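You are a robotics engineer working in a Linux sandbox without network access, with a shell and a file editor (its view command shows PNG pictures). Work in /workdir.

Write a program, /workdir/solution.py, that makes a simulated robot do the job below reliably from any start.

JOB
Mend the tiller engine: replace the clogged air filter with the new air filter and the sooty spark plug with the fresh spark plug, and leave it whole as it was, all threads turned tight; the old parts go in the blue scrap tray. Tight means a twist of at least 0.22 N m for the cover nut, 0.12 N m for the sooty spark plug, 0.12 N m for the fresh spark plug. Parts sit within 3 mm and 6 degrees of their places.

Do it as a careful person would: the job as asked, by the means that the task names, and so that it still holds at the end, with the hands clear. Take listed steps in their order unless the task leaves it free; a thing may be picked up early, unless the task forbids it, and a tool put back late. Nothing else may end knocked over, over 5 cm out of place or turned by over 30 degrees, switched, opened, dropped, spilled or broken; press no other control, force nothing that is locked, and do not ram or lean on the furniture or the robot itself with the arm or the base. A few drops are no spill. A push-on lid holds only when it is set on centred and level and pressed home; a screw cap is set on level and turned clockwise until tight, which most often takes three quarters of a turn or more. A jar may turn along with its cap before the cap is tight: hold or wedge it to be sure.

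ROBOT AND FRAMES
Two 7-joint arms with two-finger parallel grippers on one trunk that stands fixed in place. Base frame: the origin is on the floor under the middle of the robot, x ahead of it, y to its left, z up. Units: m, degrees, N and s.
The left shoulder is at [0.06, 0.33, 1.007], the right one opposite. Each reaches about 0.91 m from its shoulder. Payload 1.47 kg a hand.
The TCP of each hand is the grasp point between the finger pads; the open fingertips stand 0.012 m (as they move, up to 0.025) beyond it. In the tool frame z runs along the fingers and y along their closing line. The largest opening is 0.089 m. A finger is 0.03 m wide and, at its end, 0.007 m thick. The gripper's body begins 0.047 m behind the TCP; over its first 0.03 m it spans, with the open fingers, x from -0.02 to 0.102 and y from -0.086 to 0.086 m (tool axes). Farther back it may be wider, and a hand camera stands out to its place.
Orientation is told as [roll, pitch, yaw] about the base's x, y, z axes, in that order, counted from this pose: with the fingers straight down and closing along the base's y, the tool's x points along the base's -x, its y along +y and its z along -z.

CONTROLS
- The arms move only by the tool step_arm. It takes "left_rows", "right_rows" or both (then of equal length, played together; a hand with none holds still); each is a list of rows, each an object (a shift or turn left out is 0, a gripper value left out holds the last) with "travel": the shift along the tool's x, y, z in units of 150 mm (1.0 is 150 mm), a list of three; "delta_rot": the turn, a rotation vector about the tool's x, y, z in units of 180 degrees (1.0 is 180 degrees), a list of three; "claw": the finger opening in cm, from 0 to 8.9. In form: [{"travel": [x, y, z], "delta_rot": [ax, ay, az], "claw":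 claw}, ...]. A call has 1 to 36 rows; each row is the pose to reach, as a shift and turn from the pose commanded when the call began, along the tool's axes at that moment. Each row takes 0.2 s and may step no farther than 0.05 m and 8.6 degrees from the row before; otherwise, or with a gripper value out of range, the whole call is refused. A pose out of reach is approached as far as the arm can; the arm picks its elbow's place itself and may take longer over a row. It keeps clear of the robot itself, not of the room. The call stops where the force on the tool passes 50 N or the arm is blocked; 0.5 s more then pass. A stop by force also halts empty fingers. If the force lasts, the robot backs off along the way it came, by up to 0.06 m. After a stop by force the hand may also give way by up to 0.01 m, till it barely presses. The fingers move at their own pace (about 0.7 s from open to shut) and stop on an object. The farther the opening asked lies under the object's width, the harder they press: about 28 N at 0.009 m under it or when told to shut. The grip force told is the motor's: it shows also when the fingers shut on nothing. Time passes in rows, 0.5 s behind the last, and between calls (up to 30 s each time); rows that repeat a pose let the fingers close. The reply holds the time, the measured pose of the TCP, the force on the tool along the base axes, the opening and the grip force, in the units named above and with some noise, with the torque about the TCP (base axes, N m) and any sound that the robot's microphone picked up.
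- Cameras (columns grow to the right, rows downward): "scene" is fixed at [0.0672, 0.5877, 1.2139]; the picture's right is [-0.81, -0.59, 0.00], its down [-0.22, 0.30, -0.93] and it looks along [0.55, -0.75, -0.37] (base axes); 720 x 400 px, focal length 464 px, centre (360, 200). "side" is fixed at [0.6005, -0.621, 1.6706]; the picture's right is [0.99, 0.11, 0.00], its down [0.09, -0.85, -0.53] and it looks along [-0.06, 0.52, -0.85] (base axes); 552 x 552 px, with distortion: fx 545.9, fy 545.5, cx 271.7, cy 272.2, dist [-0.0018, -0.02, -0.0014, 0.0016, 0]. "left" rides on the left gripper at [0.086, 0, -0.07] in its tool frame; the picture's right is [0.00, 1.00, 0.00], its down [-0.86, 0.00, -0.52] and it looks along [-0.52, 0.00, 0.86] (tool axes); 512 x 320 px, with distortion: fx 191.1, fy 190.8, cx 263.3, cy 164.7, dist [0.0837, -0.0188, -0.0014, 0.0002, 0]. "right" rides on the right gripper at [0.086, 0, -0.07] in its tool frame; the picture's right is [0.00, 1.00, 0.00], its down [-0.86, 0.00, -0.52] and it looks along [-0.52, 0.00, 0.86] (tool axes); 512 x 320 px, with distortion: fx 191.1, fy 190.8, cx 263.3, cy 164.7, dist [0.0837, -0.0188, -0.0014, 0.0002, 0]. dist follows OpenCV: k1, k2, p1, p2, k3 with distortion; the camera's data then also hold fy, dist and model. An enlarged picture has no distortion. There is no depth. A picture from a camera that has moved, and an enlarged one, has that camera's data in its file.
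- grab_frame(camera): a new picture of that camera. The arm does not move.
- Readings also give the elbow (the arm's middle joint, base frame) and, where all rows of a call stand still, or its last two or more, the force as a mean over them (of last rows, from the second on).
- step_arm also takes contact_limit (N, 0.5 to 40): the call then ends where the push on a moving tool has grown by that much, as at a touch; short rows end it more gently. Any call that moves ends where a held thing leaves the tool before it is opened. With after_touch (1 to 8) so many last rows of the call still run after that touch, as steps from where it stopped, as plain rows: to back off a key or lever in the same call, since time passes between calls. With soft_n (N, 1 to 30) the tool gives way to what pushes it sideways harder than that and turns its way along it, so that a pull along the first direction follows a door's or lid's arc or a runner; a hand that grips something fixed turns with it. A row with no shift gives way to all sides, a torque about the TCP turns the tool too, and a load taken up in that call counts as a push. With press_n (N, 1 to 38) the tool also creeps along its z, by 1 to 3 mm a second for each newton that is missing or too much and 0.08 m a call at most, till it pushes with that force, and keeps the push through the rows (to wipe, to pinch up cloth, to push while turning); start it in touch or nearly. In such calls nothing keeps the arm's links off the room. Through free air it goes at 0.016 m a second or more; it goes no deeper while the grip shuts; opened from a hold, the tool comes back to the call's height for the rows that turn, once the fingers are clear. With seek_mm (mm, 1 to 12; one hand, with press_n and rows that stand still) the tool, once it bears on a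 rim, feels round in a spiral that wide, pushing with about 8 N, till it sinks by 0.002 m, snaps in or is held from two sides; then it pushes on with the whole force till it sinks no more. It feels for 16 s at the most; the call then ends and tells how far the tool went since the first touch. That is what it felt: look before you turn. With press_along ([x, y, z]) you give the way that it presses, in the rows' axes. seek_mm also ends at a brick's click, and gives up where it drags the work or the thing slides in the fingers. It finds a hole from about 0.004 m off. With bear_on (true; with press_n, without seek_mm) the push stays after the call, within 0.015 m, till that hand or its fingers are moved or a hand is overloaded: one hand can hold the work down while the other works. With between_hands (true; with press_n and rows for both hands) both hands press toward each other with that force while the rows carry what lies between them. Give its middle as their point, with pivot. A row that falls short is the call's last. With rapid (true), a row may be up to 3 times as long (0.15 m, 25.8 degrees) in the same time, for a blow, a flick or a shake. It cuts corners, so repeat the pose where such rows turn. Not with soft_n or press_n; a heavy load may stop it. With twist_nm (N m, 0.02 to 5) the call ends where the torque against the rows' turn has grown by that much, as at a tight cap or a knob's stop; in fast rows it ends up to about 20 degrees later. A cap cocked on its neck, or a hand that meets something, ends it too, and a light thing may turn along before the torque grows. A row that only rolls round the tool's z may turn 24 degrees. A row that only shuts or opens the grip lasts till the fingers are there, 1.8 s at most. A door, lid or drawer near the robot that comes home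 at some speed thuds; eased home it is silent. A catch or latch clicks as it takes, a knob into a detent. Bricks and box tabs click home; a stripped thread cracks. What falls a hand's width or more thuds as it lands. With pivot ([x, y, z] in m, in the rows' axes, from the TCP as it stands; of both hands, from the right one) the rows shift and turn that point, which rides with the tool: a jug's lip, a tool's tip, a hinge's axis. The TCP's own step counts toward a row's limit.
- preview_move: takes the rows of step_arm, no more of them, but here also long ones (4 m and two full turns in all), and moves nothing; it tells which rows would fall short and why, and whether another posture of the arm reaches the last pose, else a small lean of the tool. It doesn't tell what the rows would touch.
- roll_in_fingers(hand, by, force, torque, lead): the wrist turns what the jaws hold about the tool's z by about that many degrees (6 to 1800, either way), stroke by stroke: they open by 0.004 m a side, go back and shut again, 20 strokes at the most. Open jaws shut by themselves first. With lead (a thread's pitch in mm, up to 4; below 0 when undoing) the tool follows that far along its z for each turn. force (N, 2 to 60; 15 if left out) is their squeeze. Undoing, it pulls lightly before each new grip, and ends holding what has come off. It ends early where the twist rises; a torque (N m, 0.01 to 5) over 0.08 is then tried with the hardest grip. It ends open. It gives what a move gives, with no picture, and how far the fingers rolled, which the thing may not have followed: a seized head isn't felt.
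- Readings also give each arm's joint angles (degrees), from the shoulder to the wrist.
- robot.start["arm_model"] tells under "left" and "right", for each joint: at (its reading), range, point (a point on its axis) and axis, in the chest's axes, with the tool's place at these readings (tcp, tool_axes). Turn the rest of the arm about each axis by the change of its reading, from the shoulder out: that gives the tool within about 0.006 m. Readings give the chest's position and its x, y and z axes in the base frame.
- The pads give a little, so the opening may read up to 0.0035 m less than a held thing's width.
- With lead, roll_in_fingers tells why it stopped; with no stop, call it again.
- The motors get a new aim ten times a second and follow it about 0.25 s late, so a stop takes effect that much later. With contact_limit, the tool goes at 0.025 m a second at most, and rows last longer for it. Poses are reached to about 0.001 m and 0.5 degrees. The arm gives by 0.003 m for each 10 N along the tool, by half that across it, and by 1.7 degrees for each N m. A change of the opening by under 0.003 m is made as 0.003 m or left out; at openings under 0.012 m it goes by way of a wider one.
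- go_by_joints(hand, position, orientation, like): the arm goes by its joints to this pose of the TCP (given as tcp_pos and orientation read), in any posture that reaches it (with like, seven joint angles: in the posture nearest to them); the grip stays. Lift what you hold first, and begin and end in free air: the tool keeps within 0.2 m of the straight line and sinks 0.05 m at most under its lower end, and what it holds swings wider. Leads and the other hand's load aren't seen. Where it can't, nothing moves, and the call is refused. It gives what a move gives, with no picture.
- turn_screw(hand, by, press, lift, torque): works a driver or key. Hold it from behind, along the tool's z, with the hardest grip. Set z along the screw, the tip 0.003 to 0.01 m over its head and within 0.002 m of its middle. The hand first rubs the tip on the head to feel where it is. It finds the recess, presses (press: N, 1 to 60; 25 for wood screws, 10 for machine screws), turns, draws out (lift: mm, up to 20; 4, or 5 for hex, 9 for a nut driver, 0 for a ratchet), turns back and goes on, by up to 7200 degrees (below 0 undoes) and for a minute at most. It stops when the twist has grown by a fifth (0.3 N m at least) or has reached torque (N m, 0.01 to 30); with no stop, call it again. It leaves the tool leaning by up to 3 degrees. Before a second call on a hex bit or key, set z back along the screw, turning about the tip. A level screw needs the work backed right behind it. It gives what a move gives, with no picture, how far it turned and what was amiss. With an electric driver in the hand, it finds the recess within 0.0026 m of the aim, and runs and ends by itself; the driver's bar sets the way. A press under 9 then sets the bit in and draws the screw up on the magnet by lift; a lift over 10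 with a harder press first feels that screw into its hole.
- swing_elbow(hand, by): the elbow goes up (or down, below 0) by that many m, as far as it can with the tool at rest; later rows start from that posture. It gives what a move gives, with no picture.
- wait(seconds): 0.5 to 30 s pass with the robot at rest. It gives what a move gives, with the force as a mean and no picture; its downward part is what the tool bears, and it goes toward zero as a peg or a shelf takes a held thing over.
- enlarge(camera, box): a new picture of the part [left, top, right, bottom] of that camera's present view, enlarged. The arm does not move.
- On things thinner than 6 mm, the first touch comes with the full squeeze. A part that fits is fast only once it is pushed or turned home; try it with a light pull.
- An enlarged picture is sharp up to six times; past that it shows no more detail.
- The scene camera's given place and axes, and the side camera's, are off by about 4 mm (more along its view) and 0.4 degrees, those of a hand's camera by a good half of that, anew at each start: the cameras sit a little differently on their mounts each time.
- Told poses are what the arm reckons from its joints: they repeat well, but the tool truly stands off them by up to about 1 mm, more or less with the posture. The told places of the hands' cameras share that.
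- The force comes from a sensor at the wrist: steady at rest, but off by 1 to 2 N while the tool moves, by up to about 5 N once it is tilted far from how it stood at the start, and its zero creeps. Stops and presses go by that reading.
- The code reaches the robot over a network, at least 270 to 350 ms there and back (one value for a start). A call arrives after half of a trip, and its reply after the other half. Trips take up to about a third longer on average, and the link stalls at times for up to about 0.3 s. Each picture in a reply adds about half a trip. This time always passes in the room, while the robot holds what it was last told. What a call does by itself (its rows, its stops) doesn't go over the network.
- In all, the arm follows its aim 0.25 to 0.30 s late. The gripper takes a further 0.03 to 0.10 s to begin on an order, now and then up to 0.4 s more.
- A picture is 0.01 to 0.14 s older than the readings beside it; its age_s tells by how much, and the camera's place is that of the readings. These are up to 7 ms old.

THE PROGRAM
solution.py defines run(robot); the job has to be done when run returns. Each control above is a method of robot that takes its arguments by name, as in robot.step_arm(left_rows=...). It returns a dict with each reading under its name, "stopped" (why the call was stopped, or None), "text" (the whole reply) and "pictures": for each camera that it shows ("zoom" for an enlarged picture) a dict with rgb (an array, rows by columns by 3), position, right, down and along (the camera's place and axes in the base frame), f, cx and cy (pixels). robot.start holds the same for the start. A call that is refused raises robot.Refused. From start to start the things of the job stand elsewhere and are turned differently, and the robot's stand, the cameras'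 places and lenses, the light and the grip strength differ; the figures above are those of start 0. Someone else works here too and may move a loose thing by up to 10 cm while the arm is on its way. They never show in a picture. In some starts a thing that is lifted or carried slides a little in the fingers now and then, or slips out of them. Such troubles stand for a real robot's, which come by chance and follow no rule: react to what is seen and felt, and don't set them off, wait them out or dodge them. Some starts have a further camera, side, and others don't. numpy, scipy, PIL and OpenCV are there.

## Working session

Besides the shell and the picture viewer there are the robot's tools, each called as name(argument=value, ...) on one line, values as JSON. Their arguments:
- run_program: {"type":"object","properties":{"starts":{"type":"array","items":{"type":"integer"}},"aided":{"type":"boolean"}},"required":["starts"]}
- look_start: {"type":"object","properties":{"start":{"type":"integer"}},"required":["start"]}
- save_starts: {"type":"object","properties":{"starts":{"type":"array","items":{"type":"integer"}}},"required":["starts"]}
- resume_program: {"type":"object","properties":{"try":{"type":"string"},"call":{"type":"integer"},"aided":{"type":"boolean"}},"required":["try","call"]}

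Start 0 reads:
time_s: 0.0
left_tcp_pos: [0.3795, 0.0967, 1.1873]
left_orientation: [0.0, 0.0, 0.0]
left_wrist_force: [0.0, 0.0, 0.0]
left_moment: [0.0, 0.0, 0.0]
left_width: 0.0888
left_grasp_force: 0.0
left_joint angles: [43.1, -11.5, -5.8, 92.6, -1.2, 98.9, -142.8]
left_elbow: [0.058, 0.3391, 1.305]
right_tcp_pos: [0.3461, -0.1829, 1.1384]
right_orientation: [0.0, 0.0, 0.1]
right_wrist_force: [0.0, 0.0, 0.0]
right_moment: [0.0, 0.0, 0.0]
right_width: 0.0888
right_grasp_force: 0.0
right_joint angles: [68.9, -33.5, -27.3, 114.6, -14.8, 95.6, -136.0]
right_elbow: [0.038, -0.453, 1.277]
chest position: [-0.0, -0.0001, 1.0072]
chest axes: [[1.0, -0.0002, 0.0], [0.0002, 1.0, 0.0], [0.0, 0.0, 1.0]]
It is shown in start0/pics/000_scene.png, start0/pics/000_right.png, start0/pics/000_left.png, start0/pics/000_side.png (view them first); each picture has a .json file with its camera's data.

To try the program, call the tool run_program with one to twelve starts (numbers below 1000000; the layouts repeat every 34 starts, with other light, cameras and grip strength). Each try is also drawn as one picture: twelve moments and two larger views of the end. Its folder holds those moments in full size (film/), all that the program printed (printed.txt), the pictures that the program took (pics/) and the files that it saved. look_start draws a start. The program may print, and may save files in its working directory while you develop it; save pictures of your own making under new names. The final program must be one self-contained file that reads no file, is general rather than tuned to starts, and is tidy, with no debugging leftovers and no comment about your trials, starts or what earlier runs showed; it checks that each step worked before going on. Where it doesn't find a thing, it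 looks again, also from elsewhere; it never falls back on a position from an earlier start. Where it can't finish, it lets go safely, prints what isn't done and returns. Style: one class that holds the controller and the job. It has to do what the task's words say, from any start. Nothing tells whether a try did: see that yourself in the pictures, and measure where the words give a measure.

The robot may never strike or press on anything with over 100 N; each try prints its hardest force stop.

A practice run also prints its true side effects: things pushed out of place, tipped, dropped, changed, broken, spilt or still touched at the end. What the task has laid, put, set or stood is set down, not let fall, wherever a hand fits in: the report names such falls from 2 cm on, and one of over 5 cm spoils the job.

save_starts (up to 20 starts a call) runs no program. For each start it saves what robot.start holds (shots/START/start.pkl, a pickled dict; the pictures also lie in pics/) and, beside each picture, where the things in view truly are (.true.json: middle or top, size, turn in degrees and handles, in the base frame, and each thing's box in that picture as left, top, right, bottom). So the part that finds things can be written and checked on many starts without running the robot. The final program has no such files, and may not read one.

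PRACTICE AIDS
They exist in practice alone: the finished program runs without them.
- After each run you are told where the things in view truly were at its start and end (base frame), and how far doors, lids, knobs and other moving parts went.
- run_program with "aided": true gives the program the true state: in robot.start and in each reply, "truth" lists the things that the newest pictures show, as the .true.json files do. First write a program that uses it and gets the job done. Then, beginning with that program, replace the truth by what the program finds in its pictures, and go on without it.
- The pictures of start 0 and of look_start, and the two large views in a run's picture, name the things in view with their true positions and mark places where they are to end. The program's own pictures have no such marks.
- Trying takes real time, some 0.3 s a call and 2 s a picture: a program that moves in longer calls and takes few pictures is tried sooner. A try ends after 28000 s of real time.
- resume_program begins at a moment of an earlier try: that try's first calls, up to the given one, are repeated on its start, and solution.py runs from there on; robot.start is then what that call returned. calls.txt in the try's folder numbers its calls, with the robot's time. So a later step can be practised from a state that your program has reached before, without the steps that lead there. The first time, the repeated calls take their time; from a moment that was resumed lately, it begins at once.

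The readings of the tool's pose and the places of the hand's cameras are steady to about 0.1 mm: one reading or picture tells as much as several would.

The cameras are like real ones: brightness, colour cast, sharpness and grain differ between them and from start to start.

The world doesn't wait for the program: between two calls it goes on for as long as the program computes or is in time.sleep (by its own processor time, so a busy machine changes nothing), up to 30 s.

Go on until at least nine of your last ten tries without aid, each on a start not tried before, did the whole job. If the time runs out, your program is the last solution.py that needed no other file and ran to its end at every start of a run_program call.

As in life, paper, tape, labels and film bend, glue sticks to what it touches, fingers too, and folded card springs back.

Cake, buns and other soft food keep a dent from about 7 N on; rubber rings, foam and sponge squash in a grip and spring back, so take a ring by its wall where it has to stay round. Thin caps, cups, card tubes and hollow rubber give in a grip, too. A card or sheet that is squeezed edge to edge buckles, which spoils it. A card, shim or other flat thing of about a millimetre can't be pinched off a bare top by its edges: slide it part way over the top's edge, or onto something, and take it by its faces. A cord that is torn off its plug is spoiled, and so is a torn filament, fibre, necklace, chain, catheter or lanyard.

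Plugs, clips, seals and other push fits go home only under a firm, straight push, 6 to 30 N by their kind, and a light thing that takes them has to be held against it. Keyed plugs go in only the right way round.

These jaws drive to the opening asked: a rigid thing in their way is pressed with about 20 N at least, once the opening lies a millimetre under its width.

```bash
cd /workdir; ls -laR . | head -60; nproc; free -g; python3 -c "import numpy, scipy, cv2, PIL; print(numpy.__version__, scipy.__version__, cv2.__version__, PIL.__version__)"; python3 --version; pip list 2>/dev/null
```

```text
.:
total 16
drwxr-xr-x  4 agent agent 4096 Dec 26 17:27 .
drwxr-xr-x 22 root  root  4096 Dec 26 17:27 ..
drwxr-xr-x  2 agent agent 4096 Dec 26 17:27 pics
drwxr-xr-x  3 agent agent 4096 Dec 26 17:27 start0

./pics:
total 8
drwxr-xr-x 2 agent agent 4096 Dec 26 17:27 .
drwxr-xr-x 4 agent agent 4096 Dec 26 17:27 ..

./start0:
total 12
drwxr-xr-x 3 agent agent 4096 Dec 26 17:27 .
drwxr-xr-x 4 agent agent 4096 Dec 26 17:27 ..
drwxr-xr-x 2 agent agent 4096 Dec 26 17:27 pics

./start0/pics:
total 1364
drwxr-xr-x 2 agent agent   4096 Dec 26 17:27 .
drwxr-xr-x 3 agent agent   4096 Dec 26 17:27 ..
-rw-r--r-- 1 agent agent    273 Jan  1  1970 000_left.json
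-rw-r--r-- 1 agent agent 209864 Jan  1  1970 000_left.png
-rw-r--r-- 1 agent agent    276 Jan  1  1970 000_right.json
-rw-r--r-- 1 agent agent 242241 Jan  1  1970 000_right.png
-rw-r--r-- 1 agent agent    198 Jan  1  1970 000_scene.json
-rw-r--r-- 1 agent agent 498606 Jan  1  1970 000_scene.png
-rw-r--r-- 1 agent agent    274 Jan  1  1970 000_side.json
-rw-r--r-- 1 agent agent 411503 Jan  1  1970 000_side.png
2
               total        used        free      shared  buff/cache   available
Mem:               3           0           3           0           0           3
Swap:              0           0           0
2.3.5 1.16.1 4.12.0 12.3.0
Python 3.13.15
```

View /workdir/start0/pics/000_scene.png

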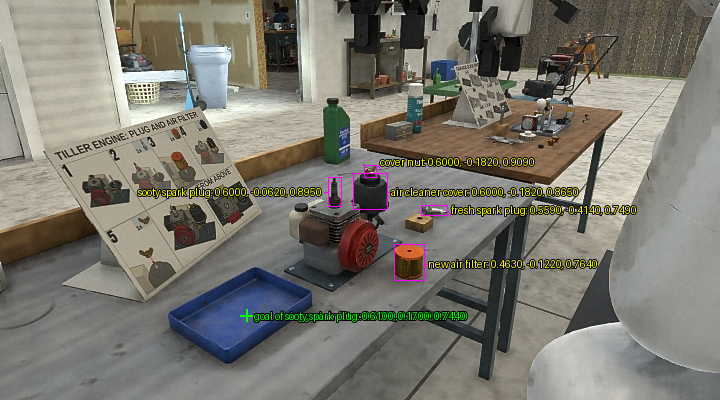

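View /workdir/start0/pics/000_right.png

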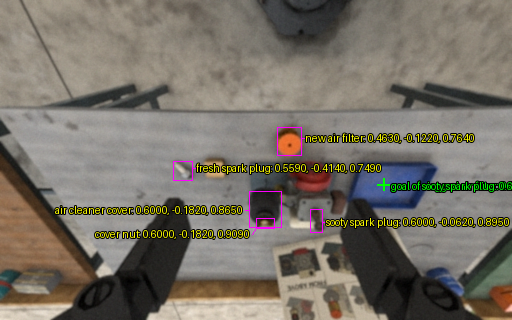

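View /workdir/start0/pics/000_left.png

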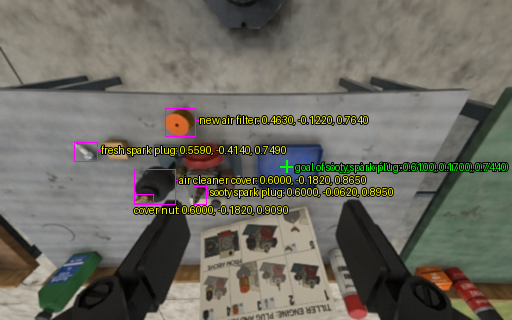

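View /workdir/start0/pics/000_side.png

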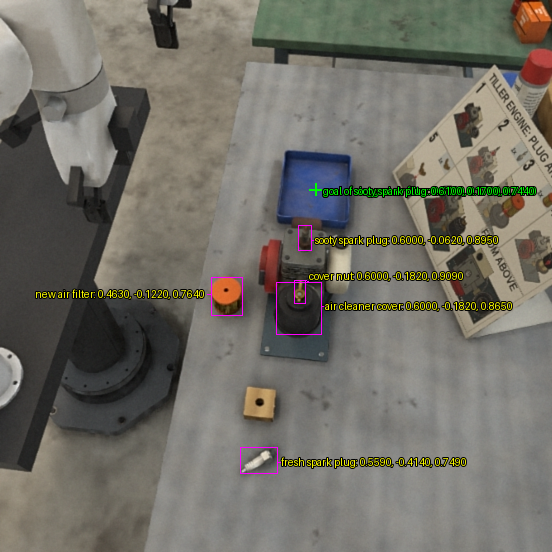

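save_starts(starts=[0,1,2,3,4,5,6,7,8,9,10,11,12,13,14,15,16,17,18,19])

```text
shots/0: start.pkl, pics/000_scene.true.json, pics/000_right.true.json, pics/000_left.true.json, pics/000_side.true.json
shots/1: start.pkl, pics/000_scene.true.json, pics/000_right.true.json, pics/000_left.true.json, pics/000_side.true.json
shots/2: start.pkl, pics/000_scene.true.json, pics/000_right.true.json, pics/000_left.true.json, pics/000_side.true.json
shots/3: start.pkl, pics/000_scene.true.json, pics/000_right.true.json, pics/000_left.true.json, pics/000_side.true.json
shots/4: start.pkl, pics/000_scene.true.json, pics/000_right.true.json, pics/000_left.true.json, pics/000_side.true.json
shots/5: start.pkl, pics/000_scene.true.json, pics/000_right.true.json, pics/000_left.true.json, pics/000_side.true.json
shots/6: start.pkl, pics/000_scene.true.json, pics/000_right.true.json, pics/000_left.true.json, pics/000_side.true.json
shots/7: start.pkl, pics/000_scene.true.json, pics/000_right.true.json, pics/000_left.true.json, pics/000_side.true.json
shots/8: start.pkl, pics/000_scene.true.json, pics/000_right.true.json, pics/000_left.true.json, pics/000_side.true.json
shots/9: start.pkl, pics/000_scene.true.json, pics/000_right.true.json, pics/000_left.true.json, pics/000_side.true.json
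shots/10: start.pkl, pics/000_scene.true.json, pics/000_right.true.json, pics/000_left.true.json, pics/000_side.true.json
shots/11: start.pkl, pics/000_scene.true.json, pics/000_right.true.json, pics/000_left.true.json, pics/000_side.true.json
shots/12: start.pkl, pics/000_scene.true.json, pics/000_right.true.json, pics/000_left.true.json, pics/000_side.true.json
shots/13: start.pkl, pics/000_scene.true.json, pics/000_right.true.json, pics/000_left.true.json, pics/000_side.true.json
shots/14: start.pkl, pics/000_scene.true.json, pics/000_right.true.json, pics/000_left.true.json, pics/000_side.true.json
shots/15: start.pkl, pics/000_scene.true.json, pics/000_right.true.json, pics/000_left.true.json, pics/000_side.true.json
shots/16: start.pkl, pics/000_scene.true.json, pics/000_right.true.json, pics/000_left.true.json, pics/000_side.true.json
shots/17: start.pkl, pics/000_scene.true.json, pics/000_right.true.json, pics/000_left.true.json, pics/000_side.true.json
shots/18: start.pkl, pics/000_scene.true.json, pics/000_right.true.json, pics/000_left.true.json, pics/000_side.true.json
shots/19: start.pkl, pics/000_scene.true.json, pics/000_right.true.json, pics/000_left.true.json, pics/000_side.true.json
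```

```bash
cd /workdir; for f in start0/pics/*.json; do echo $f; cat $f; echo; done
```

```text
start0/pics/000_left.json
{"position": [0.2934, 0.0973, 1.2578], "right": [0.0008, 1.0, 0.001], "down": [0.8558, -0.0012, 0.5173], "along": [0.5173, 0.0004, -0.8558], "f": 191.1, "cx": 263.3, "cy": 164.7, "fy": 190.8, "dist": [0.0837, -0.0188, -0.0014, 0.0002, 0], "model": "radial", "age_s": 0.036}
start0/pics/000_right.json
{"position": [0.2612, -0.1825, 1.2073], "right": [-0.0006, 1.0, 0.0018], "down": [0.8555, -0.0003, 0.5178], "along": [0.5178, 0.0018, -0.8555], "f": 191.1, "cx": 263.3, "cy": 164.7, "fy": 190.8, "dist": [0.0837, -0.0188, -0.0014, 0.0002, 0], "model": "radial", "age_s": 0.018}
start0/pics/000_scene.json
{"position": [0.0672, 0.5877, 1.2139], "right": [-0.8079, -0.5893, 0.0], "down": [-0.2177, 0.2985, -0.9293], "along": [0.5476, -0.7508, -0.3694], "f": 464.1, "cx": 360.0, "cy": 200.0, "age_s": 0.04}
start0/pics/000_side.json
{"position": [0.6005, -0.621, 1.6706], "right": [0.994, 0.1095, 0.0], "down": [0.0932, -0.8457, -0.5254], "along": [-0.0575, 0.5223, -0.8508], "f": 545.9, "cx": 271.7, "cy": 272.2, "fy": 545.5, "dist": [-0.0018, -0.02, -0.0014, 0.0016, 0], "model": "radial", "age_s": 0.032}
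```

save_starts(starts=[20,21,22,23,24,25,26,27,28,29,30,31,32,33])

```text
shots/20: start.pkl, pics/000_scene.true.json, pics/000_right.true.json, pics/000_left.true.json, pics/000_side.true.json
shots/21: start.pkl, pics/000_scene.true.json, pics/000_right.true.json, pics/000_left.true.json, pics/000_side.true.json
shots/22: start.pkl, pics/000_scene.true.json, pics/000_right.true.json, pics/000_left.true.json, pics/000_side.true.json
shots/23: start.pkl, pics/000_scene.true.json, pics/000_right.true.json, pics/000_left.true.json, pics/000_side.true.json
shots/24: start.pkl, pics/000_scene.true.json, pics/000_right.true.json, pics/000_left.true.json, pics/000_side.true.json
shots/25: start.pkl, pics/000_scene.true.json, pics/000_right.true.json, pics/000_left.true.json, pics/000_side.true.json
shots/26: start.pkl, pics/000_scene.true.json, pics/000_right.true.json, pics/000_left.true.json, pics/000_side.true.json
shots/27: start.pkl, pics/000_scene.true.json, pics/000_right.true.json, pics/000_left.true.json, pics/000_side.true.json
shots/28: start.pkl, pics/000_scene.true.json, pics/000_right.true.json, pics/000_left.true.json, pics/000_side.true.json
shots/29: start.pkl, pics/000_scene.true.json, pics/000_right.true.json, pics/000_left.true.json, pics/000_side.true.json
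shots/30: start.pkl, pics/000_scene.true.json, pics/000_right.true.json, pics/000_left.true.json, pics/000_side.true.json
shots/31: start.pkl, pics/000_scene.true.json, pics/000_right.true.json, pics/000_left.true.json, pics/000_side.true.json
shots/32: start.pkl, pics/000_scene.true.json, pics/000_right.true.json, pics/000_left.true.json, pics/000_side.true.json
shots/33: start.pkl, pics/000_scene.true.json, pics/000_right.true.json, pics/000_left.true.json, pics/000_side.true.json
```

```bash
cd /workdir; ls shots/0 shots/0/pics; cat shots/0/pics/000_side.true.json; echo; cat shots/0/pics/000_scene.true.json; python3 -c "
import pickle
d=pickle.load(open('shots/0/start.pkl','rb'))
for k,v in d.items():
    if k=='pictures':
        for c,p in v.items(): print(c,{a:(b if a!='rgb' else b.shape) for a,b in p.items()})
    else: print(k,repr(v))
"
```

```text
shots/0:
pics
start.pkl

shots/0/pics:
000_left.json
000_left.png
000_left.true.json
000_right.json
000_right.png
000_right.true.json
000_scene.json
000_scene.png
000_scene.true.json
000_side.json
000_side.png
000_side.true.json
{"time_s": 0.0, "things": [{"name": "new air filter", "centre": [0.463, -0.122, 0.764], "size": [0.056, 0.055, 0.048], "yaw": -27.0, "tilt": 0, "foot_top_z": [0.74, 0.788], "box": [211, 277, 242, 315]}, {"name": "air cleaner cover", "centre": [0.6, -0.182, 0.865], "size": [0.074, 0.074, 0.067], "yaw": -90.0, "tilt": 0, "foot_top_z": [0.832, 0.899], "box": [276, 282, 321, 334]}, {"name": "fresh spark plug", "centre": [0.559, -0.414, 0.749], "size": [0.024, 0.021, 0.064], "yaw": -54.0, "tilt": 98, "foot_top_z": [0.734, 0.764], "box": [240, 447, 277, 473]}, {"name": "cover nut", "centre": [0.6, -0.182, 0.909], "size": [0.038, 0.018, 0.02], "yaw": -90.0, "tilt": 0, "foot_top_z": [0.899, 0.919],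 "box": [294, 280, 305, 303]}, {"name": "sooty spark plug", "centre": [0.6, -0.062, 0.895], "size": [0.024, 0.021, 0.064], "yaw": -90.0, "tilt": 0, "foot_top_z": [0.863, 0.927], "box": [298, 225, 311, 250]}, {"name": "blue scrap tray", "top": [0.61, 0.17, 0.744], "size": [0.176, 0.136], "yaw": -90.0}]}
{"time_s": 0.0, "things": [{"name": "new air filter", "centre": [0.463, -0.122, 0.764], "size": [0.056, 0.055, 0.048], "yaw": -27.0, "tilt": 0, "foot_top_z": [0.74, 0.788], "box": [394, 244, 424, 280]}, {"name": "air cleaner cover", "centre": [0.6, -0.182, 0.865], "size": [0.074, 0.074, 0.067], "yaw": -90.0, "tilt": 0, "foot_top_z": [0.832, 0.899], "box": [353, 173, 387, 209]}, {"name": "fresh spark plug", "centre": [0.559, -0.414, 0.749], "size": [0.024, 0.021, 0.064], "yaw": -54.0, "tilt": 98, "foot_top_z": [0.734, 0.764], "box": [421, 205, 447, 215]}, {"name": "cover nut", "centre": [0.6, -0.182, 0.909], "size": [0.038, 0.018, 0.02], "yaw": -90.0, "tilt": 0, "foot_top_z": [0.899, 0.919], "box": [364, 165, 376, 177]}, {"name": "sooty spark plug", "centre": [0.6, -0.062, 0.895], "size": [0.024, 0.021, 0.064], "yaw": -90.0, "tilt": 0, "foot_top_z": [0.863, 0.927], "box": [328, 177, 341, 206]}, {"name": "blue scrap tray", "top": [0.61, 0.17, 0.744], "size": [0.176, 0.136], "yaw": -90.0}]}stopped None
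text 'time_s: 0.0\nleft_tcp_pos: [0.3795, 0.0967, 1.1873]\nleft_orientation: [0.0, 0.0, 0.0]\nleft_wrist_force: [0.0, 0.0, 0.0]\nleft_moment: [0.0, 0.0, 0.0]\nleft_width: 0.0888\nleft_grasp_force: 0.0\nleft_joint angles: [43.1, -11.5, -5.8, 92.6, -1.2, 98.9, -142.8]\nleft_elbow: [0.058, 0.3391, 1.305]\nright_tcp_pos: [0.3461, -0.1829, 1.1384]\nright_orientation: [0.0, 0.0, 0.1]\nright_wrist_force: [0.0, 0.0, 0.0]\nright_moment: [0.0, 0.0, 0.0]\nright_width: 0.0888\nright_grasp_force: 0.0\nright_joint angles: [68.9, -33.5, -27.3, 114.6, -14.8, 95.6, -136.0]\nright_elbow: [0.038, -0.453, 1.277]\nchest position: [-0.0, -0.0001, 1.0072]\nchest axes: [[1.0, -0.0002, 0.0], [0.0002, 1.0, 0.0], [0.0, 0.0, 1.0]]'
time_s 0.0
left_tcp_pos [0.3795, 0.0967, 1.1873]
left_orientation [0.0, 0.0, 0.0]
left_wrist_force [0.0, 0.0, 0.0]
left_moment [0.0, 0.0, 0.0]
left_width 0.0888
left_grasp_force 0.0
left_joint angles [43.1, -11.5, -5.8, 92.6, -1.2, 98.9, -142.8]
left_elbow [0.058, 0.3391, 1.305]
right_tcp_pos [0.3461, -0.1829, 1.1384]
right_orientation [0.0, 0.0, 0.1]
right_wrist_force [0.0, 0.0, 0.0]
right_moment [0.0, 0.0, 0.0]
right_width 0.0888
right_grasp_force 0.0
right_joint angles [68.9, -33.5, -27.3, 114.6, -14.8, 95.6, -136.0]
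right_elbow [0.038, -0.453, 1.277]
chest position [-0.0, -0.0001, 1.0072]
chest axes [[1.0, -0.0002, 0.0], [0.0002, 1.0, 0.0], [0.0, 0.0, 1.0]]
scene {'position': array([0.0672, 0.5877, 1.2139]), 'right': array([-0.8079, -0.5893,  0.    ]), 'down': array([-0.2177,  0.2985, -0.9293]), 'along': array([ 0.5476, -0.7508, -0.3694]), 'f': 464.1, 'cx': 360.0, 'cy': 200.0, 'age_s': 0.04, 'rgb': (400, 720, 3)}
right {'position': array([ 0.2612, -0.1825,  1.2073]), 'right': array([-6.0e-04,  1.0e+00,  1.8e-03]), 'down': array([ 8.555e-01, -3.000e-04,  5.178e-01]), 'along': array([ 0.5178,  0.0018, -0.8555]), 'f': 191.1, 'cx': 263.3, 'cy': 164.7, 'fy': 190.8, 'dist': array([ 0.0837, -0.0188, -0.0014,  0.0002,  0.    ]), 'model': 'radial', 'age_s': 0.018, 'rgb': (320, 512, 3)}
left {'position': array([0.2934, 0.0973, 1.2578]), 'right': array([8.e-04, 1.e+00, 1.e-03]), 'down': array([ 0.8558, -0.0012,  0.5173]), 'along': array([ 5.173e-01,  4.000e-04, -8.558e-01]), 'f': 191.1, 'cx': 263.3, 'cy': 164.7, 'fy': 190.8, 'dist': array([ 0.0837, -0.0188, -0.0014,  0.0002,  0.    ]), 'model': 'radial', 'age_s': 0.036, 'rgb': (320, 512, 3)}
side {'position': array([ 0.6005, -0.621 ,  1.6706]), 'right': array([0.994 , 0.1095, 0.    ]), 'down': array([ 0.0932, -0.8457, -0.5254]), 'along': array([-0.0575,  0.5223, -0.8508]), 'f': 545.9, 'cx': 271.7, 'cy': 272.2, 'fy': 545.5, 'dist': array([-0.0018, -0.02  , -0.0014,  0.0016,  0.    ]), 'model': 'radial', 'age_s': 0.032, 'rgb': (552, 552, 3)}
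arm_model {'left': {'at': [43.1, -11.55, -5.8, 92.58, -1.17, 98.9, -142.76], 'range': [[-175.0, 175.0], [-116.0, 118.0], [-175.0, 175.0], [-3.0, 181.0], [-175.0, 175.0], [-95.0, 178.0], [-175.0, 175.0]], 'point': [[0.06, 0.33, 0.0], [0.06, 0.33, 0.0], [0.0172, 0.3701, 0.2871], [0.0582, 0.339, 0.2975], [0.3189, 0.1428, 0.4271], [0.3189, 0.1428, 0.4271], [0.3795, 0.0968, 0.3301]], 'axis': [[0.0, 0.0, -1.0], [0.6833, 0.7301, 0.0], [0.1462, -0.1368, -0.9798], [0.6075, 0.794, -0.0202], [-0.7865, 0.5978, -0.1549], [0.6051, 0.7961, 0.0], [-0.0001, 0.0001, 1.0]], 'slides': [False, False, False, False, False, False, False], 'tcp': [0.3795, 0.0967, 0.1803], 'tool_axes': [[-1.0, 0.0, -0.0001], [0.0, 1.0, -0.0001], [0.0001, -0.0001, -1.0]]}, 'right': {'at': [68.86, -33.53, -27.34, 114.63, -14.78, 95.63, -136.02], 'range': [[-175.0, 175.0], [-116.0, 118.0], [-175.0, 175.0], [-3.0, 181.0], [-175.0, 175.0], [-95.0, 178.0], [-175.0, 175.0]], 'point': [[0.06, -0.33, 0.0], [0.06, -0.33, 0.0], [0.0016, -0.4809, 0.2442], [0.0381, -0.4534, 0.27], [0.2915, -0.2358, 0.3783], [0.2915, -0.2358, 0.3783], [0.3462, -0.1829, 0.2814]], 'axis': [[0.0, 0.0, 1.0], [-0.9327, 0.3607, 0.0], [-0.1992, -0.5152, 0.8336], [-0.6904, 0.6775, 0.2537], [0.7153, 0.6919, 0.0986], [-0.6953, 0.7188, -0.0001], [0.0004, 0.0003, -1.0]], 'slides': [False, False, False, False, False, False, False], 'tcp': [0.3463, -0.1829, 0.1316], 'tool_axes': [[-1.0, -0.0011, -0.0004], [-0.0011, 1.0, 0.0003], [0.0004, 0.0003, -1.0]]}}
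```

```bash
cd /workdir; mkdir -p dev; cat > dev/summ.py <<'E'
import pickle, json, glob, numpy as np
for s in range(34):
    d=pickle.load(open(f'shots/{s}/start.pkl','rb'))
    th={}
    for f in glob.glob(f'shots/{s}/pics/*.true.json'):
        for t in json.load(open(f))['things']: th[t['name']]=t
    print(s, list(d['pictures'].keys()), d['left_tcp_pos'], d['right_tcp_pos'], d['chest position'])
    for n in sorted(th):
        t=th[n]
        print('    ',n, t.get('centre',t.get('top')), t['size'], t['yaw'], t.get('tilt'), t.get('foot_top_z'))
E
python3 dev/summ.py
```

```text
0 ['scene', 'right', 'left', 'side'] [0.3795, 0.0967, 1.1873] [0.3461, -0.1829, 1.1384] [-0.0, -0.0001, 1.0072]
     air cleaner cover [0.6, -0.182, 0.865] [0.074, 0.074, 0.067] -90.0 0 [0.832, 0.899]
     blue scrap tray [0.61, 0.17, 0.744] [0.176, 0.136] -90.0 None None
     cover nut [0.6, -0.182, 0.909] [0.038, 0.018, 0.02] -90.0 0 [0.899, 0.919]
     fresh spark plug [0.559, -0.414, 0.749] [0.024, 0.021, 0.064] -54.0 98 [0.734, 0.764]
     new air filter [0.463, -0.122, 0.764] [0.056, 0.055, 0.048] -27.0 0 [0.74, 0.788]
     sooty spark plug [0.6, -0.062, 0.895] [0.024, 0.021, 0.064] -90.0 0 [0.863, 0.927]
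1 ['scene', 'right', 'left', 'side'] [0.3598, 0.1557, 1.202] [0.3498, -0.1754, 1.1335] [0.0001, 0.0002, 1.007]
     air cleaner cover [0.6, -0.082, 0.865] [0.074, 0.074, 0.067] -90.0 0 [0.832, 0.899]
     blue scrap tray [0.61, 0.27, 0.744] [0.176, 0.136] -90.0 None None
     cover nut [0.6, -0.082, 0.909] [0.038, 0.018, 0.02] -90.0 0 [0.899, 0.919]
     fresh spark plug [0.663, -0.3, 0.749] [0.024, 0.021, 0.064] 6.0 98 [0.734, 0.764]
     new air filter [0.732, -0.167, 0.764] [0.056, 0.055, 0.048] 1.0 0 [0.74, 0.788]
     sooty spark plug [0.6, 0.038, 0.895] [0.024, 0.021, 0.064] -90.0 0 [0.863, 0.927]
2 ['scene', 'right', 'left', 'side'] [0.3755, 0.1099, 1.1362] [0.3668, -0.1372, 1.1806] [0.0001, 0.0, 1.0069]
     air cleaner cover [0.6, -0.132, 0.865] [0.074, 0.074, 0.067] -90.0 0 [0.832, 0.899]
     blue scrap tray [0.61, 0.22, 0.744] [0.176, 0.136] -90.0 None None
     cover nut [0.6, -0.132, 0.909] [0.038, 0.018, 0.02] -90.0 0 [0.899, 0.919]
     fresh spark plug [0.706, -0.149, 0.749] [0.024, 0.021, 0.064] -75.0 98 [0.734, 0.764]
     new air filter [0.735, -0.227, 0.764] [0.056, 0.055, 0.048] 100.0 0 [0.74, 0.788]
     sooty spark plug [0.6, -0.012, 0.895] [0.024, 0.021, 0.064] -90.0 0 [0.863, 0.927]
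3 ['scene', 'right', 'left', 'side'] [0.3492, 0.1773, 1.1281] [0.3758, -0.1095, 1.1026] [0.0001, -0.0001, 1.0073]
     air cleaner cover [0.6, -0.032, 0.865] [0.074, 0.074, 0.067] -90.0 0 [0.832, 0.899]
     blue scrap tray [0.61, 0.32, 0.744] [0.176, 0.136] -90.0 None None
     cover nut [0.6, -0.032, 0.909] [0.038, 0.018, 0.02] -90.0 0 [0.899, 0.919]
     fresh spark plug [0.59, -0.257, 0.749] [0.024, 0.021, 0.064] 180.0 98 [0.734, 0.764]
     new air filter [0.73, -0.082, 0.764] [0.056, 0.055, 0.048] 175.0 0 [0.74, 0.788]
     sooty spark plug [0.6, 0.088, 0.895] [0.024, 0.021, 0.064] -90.0 0 [0.863, 0.927]
4 ['scene', 'right', 'left', 'side'] [0.3442, 0.1872, 1.1106] [0.3745, -0.1134, 1.1627] [-0.0, 0.0001, 1.0071]
     air cleaner cover [0.6, -0.032, 0.865] [0.074, 0.074, 0.067] -90.0 0 [0.832, 0.899]
     blue scrap tray [0.61, 0.32, 0.744] [0.176, 0.136] -90.0 None None
     cover nut [0.6, -0.032, 0.909] [0.038, 0.018, 0.02] -90.0 0 [0.899, 0.919]
     fresh spark plug [0.709, -0.237, 0.749] [0.024, 0.021, 0.064] -163.0 98 [0.734, 0.764]
     new air filter [0.74, -0.059, 0.764] [0.056, 0.055, 0.048] 98.0 0 [0.74, 0.788]
     sooty spark plug [0.6, 0.088, 0.895] [0.024, 0.021, 0.064] -90.0 0 [0.863, 0.927]
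5 ['scene', 'right', 'left', 'side'] [0.3894, 0.0431, 1.0821] [0.3721, -0.2748, 1.1271] [0.0001, 0.0001, 1.0069]
     air cleaner cover [0.7, -0.232, 0.865] [0.074, 0.074, 0.067] -90.0 0 [0.832, 0.899]
     blue scrap tray [0.71, 0.12, 0.744] [0.176, 0.136] -90.0 None None
     cover nut [0.7, -0.232, 0.909] [0.038, 0.018, 0.02] -90.0 0 [0.899, 0.919]
     fresh spark plug [0.711, -0.316, 0.749] [0.024, 0.021, 0.064] -14.0 98 [0.734, 0.764]
     new air filter [0.569, -0.28, 0.764] [0.056, 0.055, 0.048] -43.0 0 [0.74, 0.788]
     sooty spark plug [0.7, -0.112, 0.895] [0.024, 0.021, 0.064] -90.0 0 [0.863, 0.927]
6 ['scene', 'right', 'left', 'side'] [0.3725, 0.1216, 1.1183] [0.3369, -0.1994, 1.1936] [-0.0, -0.0001, 1.007]
     air cleaner cover [0.6, -0.132, 0.865] [0.074, 0.074, 0.067] -90.0 0 [0.832, 0.899]
     blue scrap tray [0.61, 0.22, 0.744] [0.176, 0.136] -90.0 None None
     cover nut [0.6, -0.132, 0.909] [0.038, 0.018, 0.02] -90.0 0 [0.899, 0.919]
     fresh spark plug [0.549, -0.311, 0.749] [0.024, 0.021, 0.064] 100.0 98 [0.734, 0.764]
     new air filter [0.738, -0.168, 0.764] [0.056, 0.055, 0.048] 12.0 0 [0.74, 0.788]
     sooty spark plug [0.6, -0.012, 0.895] [0.024, 0.021, 0.064] -90.0 0 [0.863, 0.927]
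7 ['scene', 'right', 'left', 'side'] [0.3598, 0.1547, 1.1308] [0.3674, -0.137, 1.1971] [-0.0, -0.0, 1.0069]
     air cleaner cover [0.6, -0.032, 0.865] [0.074, 0.074, 0.067] -90.0 0 [0.832, 0.899]
     blue scrap tray [0.61, 0.32, 0.744] [0.176, 0.136] -90.0 None None
     cover nut [0.6, -0.032, 0.909] [0.038, 0.018, 0.02] -90.0 0 [0.899, 0.919]
     fresh spark plug [0.682, -0.086, 0.749] [0.024, 0.021, 0.064] -62.0 98 [0.734, 0.764]
     new air filter [0.646, -0.163, 0.764] [0.056, 0.055, 0.048] 65.0 0 [0.74, 0.788]
     sooty spark plug [0.6, 0.088, 0.895] [0.024, 0.021, 0.064] -90.0 0 [0.863, 0.927]
8 ['scene', 'right', 'left', 'side'] [0.412, 0.211, 1.1828] [0.3639, -0.1458, 1.1743] [-0.0001, -0.0001, 1.007]
     air cleaner cover [0.6, -0.032, 0.865] [0.074, 0.074, 0.067] -90.0 0 [0.832, 0.899]
     blue scrap tray [0.61, 0.32, 0.744] [0.176, 0.136] -90.0 None None
     cover nut [0.6, -0.032, 0.909] [0.038, 0.018, 0.02] -90.0 0 [0.899, 0.919]
     fresh spark plug [0.478, -0.197, 0.749] [0.024, 0.021, 0.064] -136.0 98 [0.734, 0.764]
     new air filter [0.766, -0.09, 0.764] [0.056, 0.055, 0.048] -17.0 0 [0.74, 0.788]
     sooty spark plug [0.6, 0.088, 0.895] [0.024, 0.021, 0.064] -90.0 0 [0.863, 0.927]
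9 ['scene', 'right', 'left', 'side'] [0.3562, 0.1632, 1.1497] [0.3813, -0.0882, 1.158] [0.0, -0.0, 1.007]
     air cleaner cover [0.6, -0.032, 0.865] [0.074, 0.074, 0.067] -90.0 0 [0.832, 0.899]
     blue scrap tray [0.61, 0.32, 0.744] [0.176, 0.136] -90.0 None None
     cover nut [0.6, -0.032, 0.909] [0.038, 0.018, 0.02] -90.0 0 [0.899, 0.919]
     fresh spark plug [0.447, -0.149, 0.749] [0.024, 0.021, 0.064] -110.0 98 [0.734, 0.764]
     new air filter [0.657, -0.174, 0.764] [0.056, 0.055, 0.048] -148.0 0 [0.74, 0.788]
     sooty spark plug [0.6, 0.088, 0.895] [0.024, 0.021, 0.064] -90.0 0 [0.863, 0.927]
10 ['scene', 'right', 'left', 'side'] [0.3748, 0.1133, 1.11] [0.3546, -0.1657, 1.2109] [0.0001, 0.0001, 1.0071]
     air cleaner cover [0.6, -0.132, 0.865] [0.074, 0.074, 0.067] -90.0 0 [0.832, 0.899]
     blue scrap tray [0.61, 0.22, 0.744] [0.176, 0.136] -90.0 None None
     cover nut [0.6, -0.132, 0.909] [0.038, 0.018, 0.02] -90.0 0 [0.899, 0.919]
     fresh spark plug [0.472, -0.241, 0.749] [0.024, 0.021, 0.064] -20.0 98 [0.734, 0.764]
     new air filter [0.638, -0.231, 0.764] [0.056, 0.055, 0.048] -66.0 0 [0.74, 0.788]
     scrap tray [0.61, 0.22, 0.755] [0.19, 0.15, 0.03] -90.0 0 [0.74, 0.77]
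     sooty spark plug [0.6, -0.012, 0.895] [0.024, 0.021, 0.064] -90.0 0 [0.863, 0.927]
11 ['scene', 'right', 'left', 'side'] [0.3583, 0.1575, 1.2095] [0.3671, -0.1352, 1.1118] [-0.0, -0.0002, 1.0069]
     air cleaner cover [0.6, -0.032, 0.865] [0.074, 0.074, 0.067] -90.0 0 [0.832, 0.899]
     blue scrap tray [0.61, 0.32, 0.744] [0.176, 0.136] -90.0 None None
     cover nut [0.6, -0.032, 0.909] [0.038, 0.018, 0.02] -90.0 0 [0.899, 0.919]
     fresh spark plug [0.633, -0.223, 0.749] [0.024, 0.021, 0.064] -137.0 98 [0.734, 0.764]
     new air filter [0.768, -0.177, 0.764] [0.056, 0.055, 0.048] -127.0 0 [0.74, 0.788]
     sooty spark plug [0.6, 0.088, 0.895] [0.024, 0.021, 0.064] -90.0 0 [0.863, 0.927]
12 ['scene', 'right', 'left', 'side'] [0.3705, 0.1275, 1.211] [0.3592, -0.1554, 1.1487] [-0.0, 0.0002, 1.007]
     air cleaner cover [0.6, -0.082, 0.865] [0.074, 0.074, 0.067] -90.0 0 [0.832, 0.899]
     blue scrap tray [0.61, 0.27, 0.744] [0.176, 0.136] -90.0 None None
     cover nut [0.6, -0.082, 0.909] [0.038, 0.018, 0.02] -90.0 0 [0.899, 0.919]
     fresh spark plug [0.473, -0.07, 0.749] [0.024, 0.021, 0.064] -168.0 98 [0.734, 0.764]
     new air filter [0.622, -0.331, 0.764] [0.056, 0.055, 0.048] -66.0 0 [0.74, 0.788]
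     sooty spark plug [0.6, 0.038, 0.895] [0.024, 0.021, 0.064] -90.0 0 [0.863, 0.927]
13 ['scene', 'right', 'left', 'side'] [0.3391, 0.1945, 1.112] [0.3783, -0.0977, 1.1653] [-0.0001, -0.0, 1.007]
     air cleaner cover [0.6, -0.032, 0.865] [0.074, 0.074, 0.067] -90.0 0 [0.832, 0.899]
     blue scrap tray [0.61, 0.32, 0.744] [0.176, 0.136] -90.0 None None
     cover nut [0.6, -0.032, 0.909] [0.038, 0.018, 0.02] -90.0 0 [0.899, 0.919]
     fresh spark plug [0.534, -0.211, 0.749] [0.024, 0.021, 0.064] -109.0 98 [0.734, 0.764]
     new air filter [0.481, -0.059, 0.764] [0.056, 0.055, 0.048] 71.0 0 [0.74, 0.788]
     sooty spark plug [0.6, 0.088, 0.895] [0.024, 0.021, 0.064] -90.0 0 [0.863, 0.927]
14 ['scene', 'right', 'left', 'side'] [0.337, 0.1999, 1.1172] [0.3754, -0.1118, 1.2058] [-0.0002, 0.0, 1.0071]
     air cleaner cover [0.6, -0.032, 0.865] [0.074, 0.074, 0.067] -90.0 0 [0.832, 0.899]
     blue scrap tray [0.61, 0.32, 0.744] [0.176, 0.136] -90.0 None None
     cover nut [0.6, -0.032, 0.909] [0.038, 0.018, 0.02] -90.0 0 [0.899, 0.919]
     fresh spark plug [0.524, -0.209, 0.749] [0.024, 0.021, 0.064] -157.0 98 [0.734, 0.764]
     new air filter [0.711, -0.16, 0.764] [0.056, 0.055, 0.048] -54.0 0 [0.74, 0.788]
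     sooty spark plug [0.6, 0.088, 0.895] [0.024, 0.021, 0.064] -90.0 0 [0.863, 0.927]
15 ['scene', 'right', 'left', 'side'] [0.3692, 0.1303, 1.1743] [0.3364, -0.2009, 1.1394] [0.0, 0.0001, 1.0068]
     air cleaner cover [0.6, -0.132, 0.865] [0.074, 0.074, 0.067] -90.0 0 [0.832, 0.899]
     blue scrap tray [0.61, 0.22, 0.744] [0.176, 0.136] -90.0 None None
     cover nut [0.6, -0.132, 0.909] [0.038, 0.018, 0.02] -90.0 0 [0.899, 0.919]
     fresh spark plug [0.699, -0.31, 0.749] [0.024, 0.021, 0.064] -160.0 98 [0.734, 0.764]
     new air filter [0.733, -0.224, 0.764] [0.056, 0.055, 0.048] -171.0 0 [0.74, 0.788]
     sooty spark plug [0.6, -0.012, 0.895] [0.024, 0.021, 0.064] -90.0 0 [0.863, 0.927]
16 ['scene', 'right', 'left', 'side'] [0.3493, 0.176, 1.1267] [0.372, -0.1226, 1.1958] [0.0001, 0.0002, 1.007]
     air cleaner cover [0.6, -0.032, 0.865] [0.074, 0.074, 0.067] -90.0 0 [0.832, 0.899]
     blue scrap tray [0.61, 0.32, 0.744] [0.176, 0.136] -90.0 None None
     cover nut [0.6, -0.032, 0.909] [0.038, 0.018, 0.02] -90.0 0 [0.899, 0.919]
     fresh spark plug [0.468, -0.1, 0.749] [0.024, 0.021, 0.064] 18.0 98 [0.734, 0.764]
     new air filter [0.621, -0.276, 0.764] [0.056, 0.055, 0.048] 94.0 0 [0.74, 0.788]
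     sooty spark plug [0.6, 0.088, 0.895] [0.024, 0.021, 0.064] -90.0 0 [0.863, 0.927]
17 ['scene', 'right', 'left', 'side'] [0.3482, 0.1797, 1.1919] [0.364, -0.1445, 1.1259] [-0.0, 0.0001, 1.007]
     air cleaner cover [0.6, -0.082, 0.865] [0.074, 0.074, 0.067] -90.0 0 [0.832, 0.899]
     blue scrap tray [0.61, 0.27, 0.744] [0.176, 0.136] -90.0 None None
     cover nut [0.6, -0.082, 0.909] [0.038, 0.018, 0.02] -90.0 0 [0.899, 0.919]
     fresh spark plug [0.699, -0.204, 0.749] [0.024, 0.021, 0.064] -95.0 98 [0.734, 0.764]
     new air filter [0.462, -0.052, 0.764] [0.056, 0.055, 0.048] 173.0 0 [0.74, 0.788]
     sooty spark plug [0.6, 0.038, 0.895] [0.024, 0.021, 0.064] -90.0 0 [0.863, 0.927]
18 ['scene', 'right', 'left', 'side'] [0.3403, 0.1947, 1.1313] [0.3807, -0.0923, 1.122] [-0.0, -0.0001, 1.007]
     air cleaner cover [0.6, -0.032, 0.865] [0.074, 0.074, 0.067] -90.0 0 [0.832, 0.899]
     blue scrap tray [0.61, 0.32, 0.744] [0.176, 0.136] -90.0 None None
     cover nut [0.6, -0.032, 0.909] [0.038, 0.018, 0.02] -90.0 0 [0.899, 0.919]
     fresh spark plug [0.679, -0.264, 0.749] [0.024, 0.021, 0.064] -65.0 98 [0.734, 0.764]
     new air filter [0.486, -0.061, 0.764] [0.056, 0.055, 0.048] -45.0 0 [0.74, 0.788]
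     sooty spark plug [0.6, 0.088, 0.895] [0.024, 0.021, 0.064] -90.0 0 [0.863, 0.927]
19 ['scene', 'right', 'left', 'side'] [0.3612, 0.1504, 1.1305] [0.3667, -0.1396, 1.1689] [-0.0002, -0.0001, 1.0068]
     air cleaner cover [0.6, -0.132, 0.865] [0.074, 0.074, 0.067] -90.0 0 [0.832, 0.899]
     blue scrap tray [0.61, 0.22, 0.744] [0.176, 0.136] -90.0 None None
     cover nut [0.6, -0.132, 0.909] [0.038, 0.018, 0.02] -90.0 0 [0.899, 0.919]
     fresh spark plug [0.64, -0.223, 0.749] [0.024, 0.021, 0.064] 138.0 98 [0.734, 0.764]
     new air filter [0.484, -0.171, 0.764] [0.056, 0.055, 0.048] 123.0 0 [0.74, 0.788]
     sooty spark plug [0.6, -0.012, 0.895] [0.024, 0.021, 0.064] -90.0 0 [0.863, 0.927]
20 ['scene', 'right', 'left', 'side'] [0.3816, 0.0876, 1.1305] [0.318, -0.2285, 1.1694] [0.0002, 0.0, 1.0071]
     air cleaner cover [0.6, -0.182, 0.865] [0.074, 0.074, 0.067] -90.0 0 [0.832, 0.899]
     blue scrap tray [0.61, 0.17, 0.744] [0.176, 0.136] -90.0 None None
     cover nut [0.6, -0.182, 0.909] [0.038, 0.018, 0.02] -90.0 0 [0.899, 0.919]
     fresh spark plug [0.687, -0.382, 0.749] [0.024, 0.021, 0.064] 164.0 98 [0.734, 0.764]
     new air filter [0.569, -0.447, 0.764] [0.056, 0.055, 0.048] -48.0 0 [0.74, 0.788]
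     sooty spark plug [0.6, -0.062, 0.895] [0.024, 0.021, 0.064] -90.0 0 [0.863, 0.927]
21 ['scene', 'right', 'left', 'side'] [0.3546, 0.1654, 1.1894] [0.3969, -0.238, 1.1084] [-0.0, 0.0, 1.0069]
     air cleaner cover [0.6, -0.132, 0.865] [0.074, 0.074, 0.067] -90.0 0 [0.832, 0.899]
     blue scrap tray [0.61, 0.22, 0.744] [0.176, 0.136] -90.0 None None
     cover nut [0.6, -0.132, 0.909] [0.038, 0.018, 0.02] -90.0 0 [0.899, 0.919]
     fresh spark plug [0.486, -0.098, 0.749] [0.024, 0.021, 0.064] -7.0 98 [0.734, 0.764]
     new air filter [0.757, -0.249, 0.764] [0.056, 0.055, 0.048] 121.0 0 [0.74, 0.788]
     sooty spark plug [0.6, -0.012, 0.895] [0.024, 0.021, 0.064] -90.0 0 [0.863, 0.927]
22 ['scene', 'right', 'left', 'side'] [0.3633, 0.1471, 1.1607] [0.3531, -0.1686, 1.1173] [-0.0001, 0.0001, 1.007]
     air cleaner cover [0.6, -0.132, 0.865] [0.074, 0.074, 0.067] -90.0 0 [0.832, 0.899]
     blue scrap tray [0.61, 0.22, 0.744] [0.176, 0.136] -90.0 None None
     cover nut [0.6, -0.132, 0.909] [0.038, 0.018, 0.02] -90.0 0 [0.899, 0.919]
     fresh spark plug [0.513, -0.213, 0.749] [0.024, 0.021, 0.064] 159.0 98 [0.734, 0.764]
     new air filter [0.735, -0.273, 0.764] [0.056, 0.055, 0.048] 58.0 0 [0.74, 0.788]
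     sooty spark plug [0.6, -0.012, 0.895] [0.024, 0.021, 0.064] -90.0 0 [0.863, 0.927]
23 ['scene', 'right', 'left', 'side'] [0.3717, 0.1201, 1.1575] [0.3439, -0.1863, 1.1755] [0.0001, -0.0002, 1.0068]
     air cleaner cover [0.6, -0.082, 0.865] [0.074, 0.074, 0.067] -90.0 0 [0.832, 0.899]
     blue scrap tray [0.61, 0.27, 0.744] [0.176, 0.136] -90.0 None None
     cover nut [0.6, -0.082, 0.909] [0.038, 0.018, 0.02] -90.0 0 [0.899, 0.919]
     fresh spark plug [0.623, -0.221, 0.749] [0.024, 0.021, 0.064] -135.0 98 [0.734, 0.764]
     new air filter [0.576, -0.302, 0.764] [0.056, 0.055, 0.048] -143.0 0 [0.74, 0.788]
     sooty spark plug [0.6, 0.038, 0.895] [0.024, 0.021, 0.064] -90.0 0 [0.863, 0.927]
24 ['scene', 'right', 'left', 'side'] [0.3432, 0.1884, 1.1682] [0.3765, -0.1077, 1.1574] [-0.0002, 0.0001, 1.0069]
     air cleaner cover [0.6, -0.032, 0.865] [0.074, 0.074, 0.067] -90.0 0 [0.832, 0.899]
     blue scrap tray [0.61, 0.32, 0.744] [0.176, 0.136] -90.0 None None
     cover nut [0.6, -0.032, 0.909] [0.038, 0.018, 0.02] -90.0 0 [0.899, 0.919]
     fresh spark plug [0.691, -0.23, 0.749] [0.024, 0.021, 0.064] 66.0 98 [0.734, 0.764]
     new air filter [0.748, -0.121, 0.764] [0.056, 0.055, 0.048] 168.0 0 [0.74, 0.788]
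     sooty spark plug [0.6, 0.088, 0.895] [0.024, 0.021, 0.064] -90.0 0 [0.863, 0.927]
25 ['scene', 'right', 'left', 'side'] [0.4577, 0.0694, 1.1702] [0.3191, -0.2269, 1.1976] [0.0001, 0.0, 1.0071]
     air cleaner cover [0.6, -0.182, 0.865] [0.074, 0.074, 0.067] -90.0 0 [0.832, 0.899]
     blue scrap tray [0.61, 0.17, 0.744] [0.176, 0.136] -90.0 None None
     cover nut [0.6, -0.182, 0.909] [0.038, 0.018, 0.02] -90.0 0 [0.899, 0.919]
     fresh spark plug [0.585, -0.294, 0.749] [0.024, 0.021, 0.064] 12.0 98 [0.729, 0.769]
     new air filter [0.708, -0.34, 0.764] [0.056, 0.055, 0.048] 107.0 0 [0.74, 0.788]
     sooty spark plug [0.6, -0.062, 0.895] [0.024, 0.021, 0.064] -90.0 0 [0.863, 0.927]
26 ['scene', 'right', 'left', 'side'] [0.3662, 0.1393, 1.1798] [0.3707, -0.1272, 1.1148] [-0.0, 0.0, 1.007]
     air cleaner cover [0.6, -0.082, 0.865] [0.074, 0.074, 0.067] -90.0 0 [0.832, 0.899]
     blue scrap tray [0.61, 0.27, 0.744] [0.176, 0.136] -90.0 None None
     cover nut [0.6, -0.082, 0.909] [0.038, 0.018, 0.02] -90.0 0 [0.899, 0.919]
     fresh spark plug [0.543, -0.266, 0.749] [0.024, 0.021, 0.064] 69.0 98 [0.734, 0.764]
     new air filter [0.653, -0.217, 0.764] [0.056, 0.055, 0.048] 70.0 0 [0.74, 0.788]
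     sooty spark plug [0.6, 0.038, 0.895] [0.024, 0.021, 0.064] -90.0 0 [0.863, 0.927]
27 ['scene', 'right', 'left', 'side'] [0.3926, 0.2456, 1.1073] [0.375, -0.1135, 1.1734] [-0.0001, 0.0001, 1.007]
     air cleaner cover [0.6, -0.032, 0.865] [0.074, 0.074, 0.067] -90.0 0 [0.832, 0.899]
     blue scrap tray [0.61, 0.32, 0.744] [0.176, 0.136] -90.0 None None
     cover nut [0.6, -0.032, 0.909] [0.038, 0.018, 0.02] -90.0 0 [0.899, 0.919]
     fresh spark plug [0.525, -0.214, 0.749] [0.024, 0.021, 0.064] 94.0 98 [0.734, 0.764]
     new air filter [0.747, -0.117, 0.764] [0.056, 0.055, 0.048] 158.0 0 [0.74, 0.788]
     scrap tray [0.61, 0.32, 0.755] [0.19, 0.15, 0.03] -90.0 0 [0.74, 0.77]
     sooty spark plug [0.6, 0.088, 0.895] [0.024, 0.021, 0.064] -90.0 0 [0.863, 0.927]
28 ['scene', 'right', 'left', 'side'] [0.3518, 0.1718, 1.1347] [0.3768, -0.1064, 1.1323] [0.0, 0.0, 1.007]
     air cleaner cover [0.6, -0.032, 0.865] [0.074, 0.074, 0.067] -90.0 0 [0.832, 0.899]
     blue scrap tray [0.61, 0.32, 0.744] [0.176, 0.136] -90.0 None None
     cover nut [0.6, -0.032, 0.909] [0.038, 0.018, 0.02] -90.0 0 [0.899, 0.919]
     fresh spark plug [0.702, -0.256, 0.749] [0.024, 0.021, 0.064] 45.0 98 [0.734, 0.764]
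     new air filter [0.468, -0.162, 0.764] [0.056, 0.055, 0.048] -37.0 0 [0.74, 0.788]
     sooty spark plug [0.6, 0.088, 0.895] [0.024, 0.021, 0.064] -90.0 0 [0.863, 0.927]
29 ['scene', 'right', 'left', 'side'] [0.3603, 0.1517, 1.1569] [0.3752, -0.1119, 1.1713] [0.0, 0.0001, 1.0069]
     air cleaner cover [0.6, -0.032, 0.865] [0.074, 0.074, 0.067] -90.0 0 [0.832, 0.899]
     blue scrap tray [0.61, 0.32, 0.744] [0.176, 0.136] -90.0 None None
     cover nut [0.6, -0.032, 0.909] [0.038, 0.018, 0.02] -90.0 0 [0.899, 0.919]
     fresh spark plug [0.576, -0.092, 0.749] [0.024, 0.021, 0.064] 80.0 98 [0.734, 0.764]
     new air filter [0.504, -0.27, 0.764] [0.056, 0.055, 0.048] -153.0 0 [0.74, 0.788]
     sooty spark plug [0.6, 0.088, 0.895] [0.024, 0.021, 0.064] -90.0 0 [0.863, 0.927]
30 ['scene', 'right', 'left', 'side'] [0.3989, 0.4395, 1.18] [0.3904, 0.0302, 1.1245] [0.0, -0.0001, 1.007]
     air cleaner cover [0.6, 0.168, 0.865] [0.074, 0.074, 0.067] -90.0 0 [0.832, 0.899]
     blue scrap tray [0.61, 0.52, 0.744] [0.176, 0.136] -90.0 None None
     cover nut [0.6, 0.168, 0.909] [0.038, 0.018, 0.02] -90.0 0 [0.899, 0.919]
     fresh spark plug [0.685, 0.181, 0.749] [0.024, 0.021, 0.064] -142.0 98 [0.734, 0.764]
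     new air filter [0.648, 0.004, 0.764] [0.056, 0.055, 0.048] 80.0 0 [0.74, 0.788]
     sooty spark plug [0.6, 0.288, 0.895] [0.024, 0.021, 0.064] -90.0 0 [0.863, 0.927]
31 ['scene', 'right', 'left', 'side'] [0.4621, 0.0169, 1.1111] [0.3707, -0.3484, 1.1259] [0.0001, 0.0, 1.0069]
     air cleaner cover [0.6, -0.332, 0.865] [0.074, 0.074, 0.067] -90.0 0 [0.832, 0.899]
     blue scrap tray [0.61, 0.02, 0.744] [0.176, 0.136] -90.0 None None
     cover nut [0.6, -0.332, 0.909] [0.038, 0.018, 0.02] -90.0 0 [0.899, 0.919]
     fresh spark plug [0.604, -0.551, 0.749] [0.024, 0.021, 0.064] 126.0 98 [0.734, 0.764]
     new air filter [0.746, -0.294, 0.764] [0.056, 0.055, 0.048] 88.0 0 [0.74, 0.788]
     scrap tray [0.61, 0.02, 0.755] [0.19, 0.15, 0.03] -90.0 0 [0.74, 0.77]
     sooty spark plug [0.6, -0.212, 0.895] [0.024, 0.021, 0.064] -90.0 0 [0.863, 0.927]
32 ['scene', 'right', 'left', 'side'] [0.3392, 0.1953, 1.1981] [0.3701, -0.1281, 1.1054] [-0.0001, -0.0003, 1.007]
     air cleaner cover [0.6, -0.032, 0.865] [0.074, 0.074, 0.067] -90.0 0 [0.832, 0.899]
     blue scrap tray [0.61, 0.32, 0.744] [0.176, 0.136] -90.0 None None
     cover nut [0.6, -0.032, 0.909] [0.038, 0.018, 0.02] -90.0 0 [0.899, 0.919]
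     fresh spark plug [0.495, -0.077, 0.749] [0.024, 0.021, 0.064] -40.0 98 [0.734, 0.764]
     new air filter [0.675, -0.137, 0.764] [0.056, 0.055, 0.048] 0.0 0 [0.74, 0.788]
     sooty spark plug [0.6, 0.088, 0.895] [0.024, 0.021, 0.064] -90.0 0 [0.863, 0.927]
33 ['scene', 'right', 'left', 'side'] [0.3643, 0.1443, 1.2026] [0.3355, -0.202, 1.1382] [0.0002, 0.0001, 1.007]
     air cleaner cover [0.6, -0.132, 0.865] [0.074, 0.074, 0.067] -90.0 0 [0.832, 0.899]
     blue scrap tray [0.61, 0.22, 0.744] [0.176, 0.136] -90.0 None None
     cover nut [0.6, -0.132, 0.909] [0.038, 0.018, 0.02] -90.0 0 [0.899, 0.919]
     fresh spark plug [0.528, -0.151, 0.752] [0.024, 0.021, 0.064] 85.0 86 [0.739, 0.764]
     new air filter [0.716, -0.255, 0.764] [0.056, 0.055, 0.048] 73.0 0 [0.74, 0.788]
     sooty spark plug [0.6, -0.012, 0.895] [0.024, 0.021, 0.064] -90.0 0 [0.863, 0.927]
```

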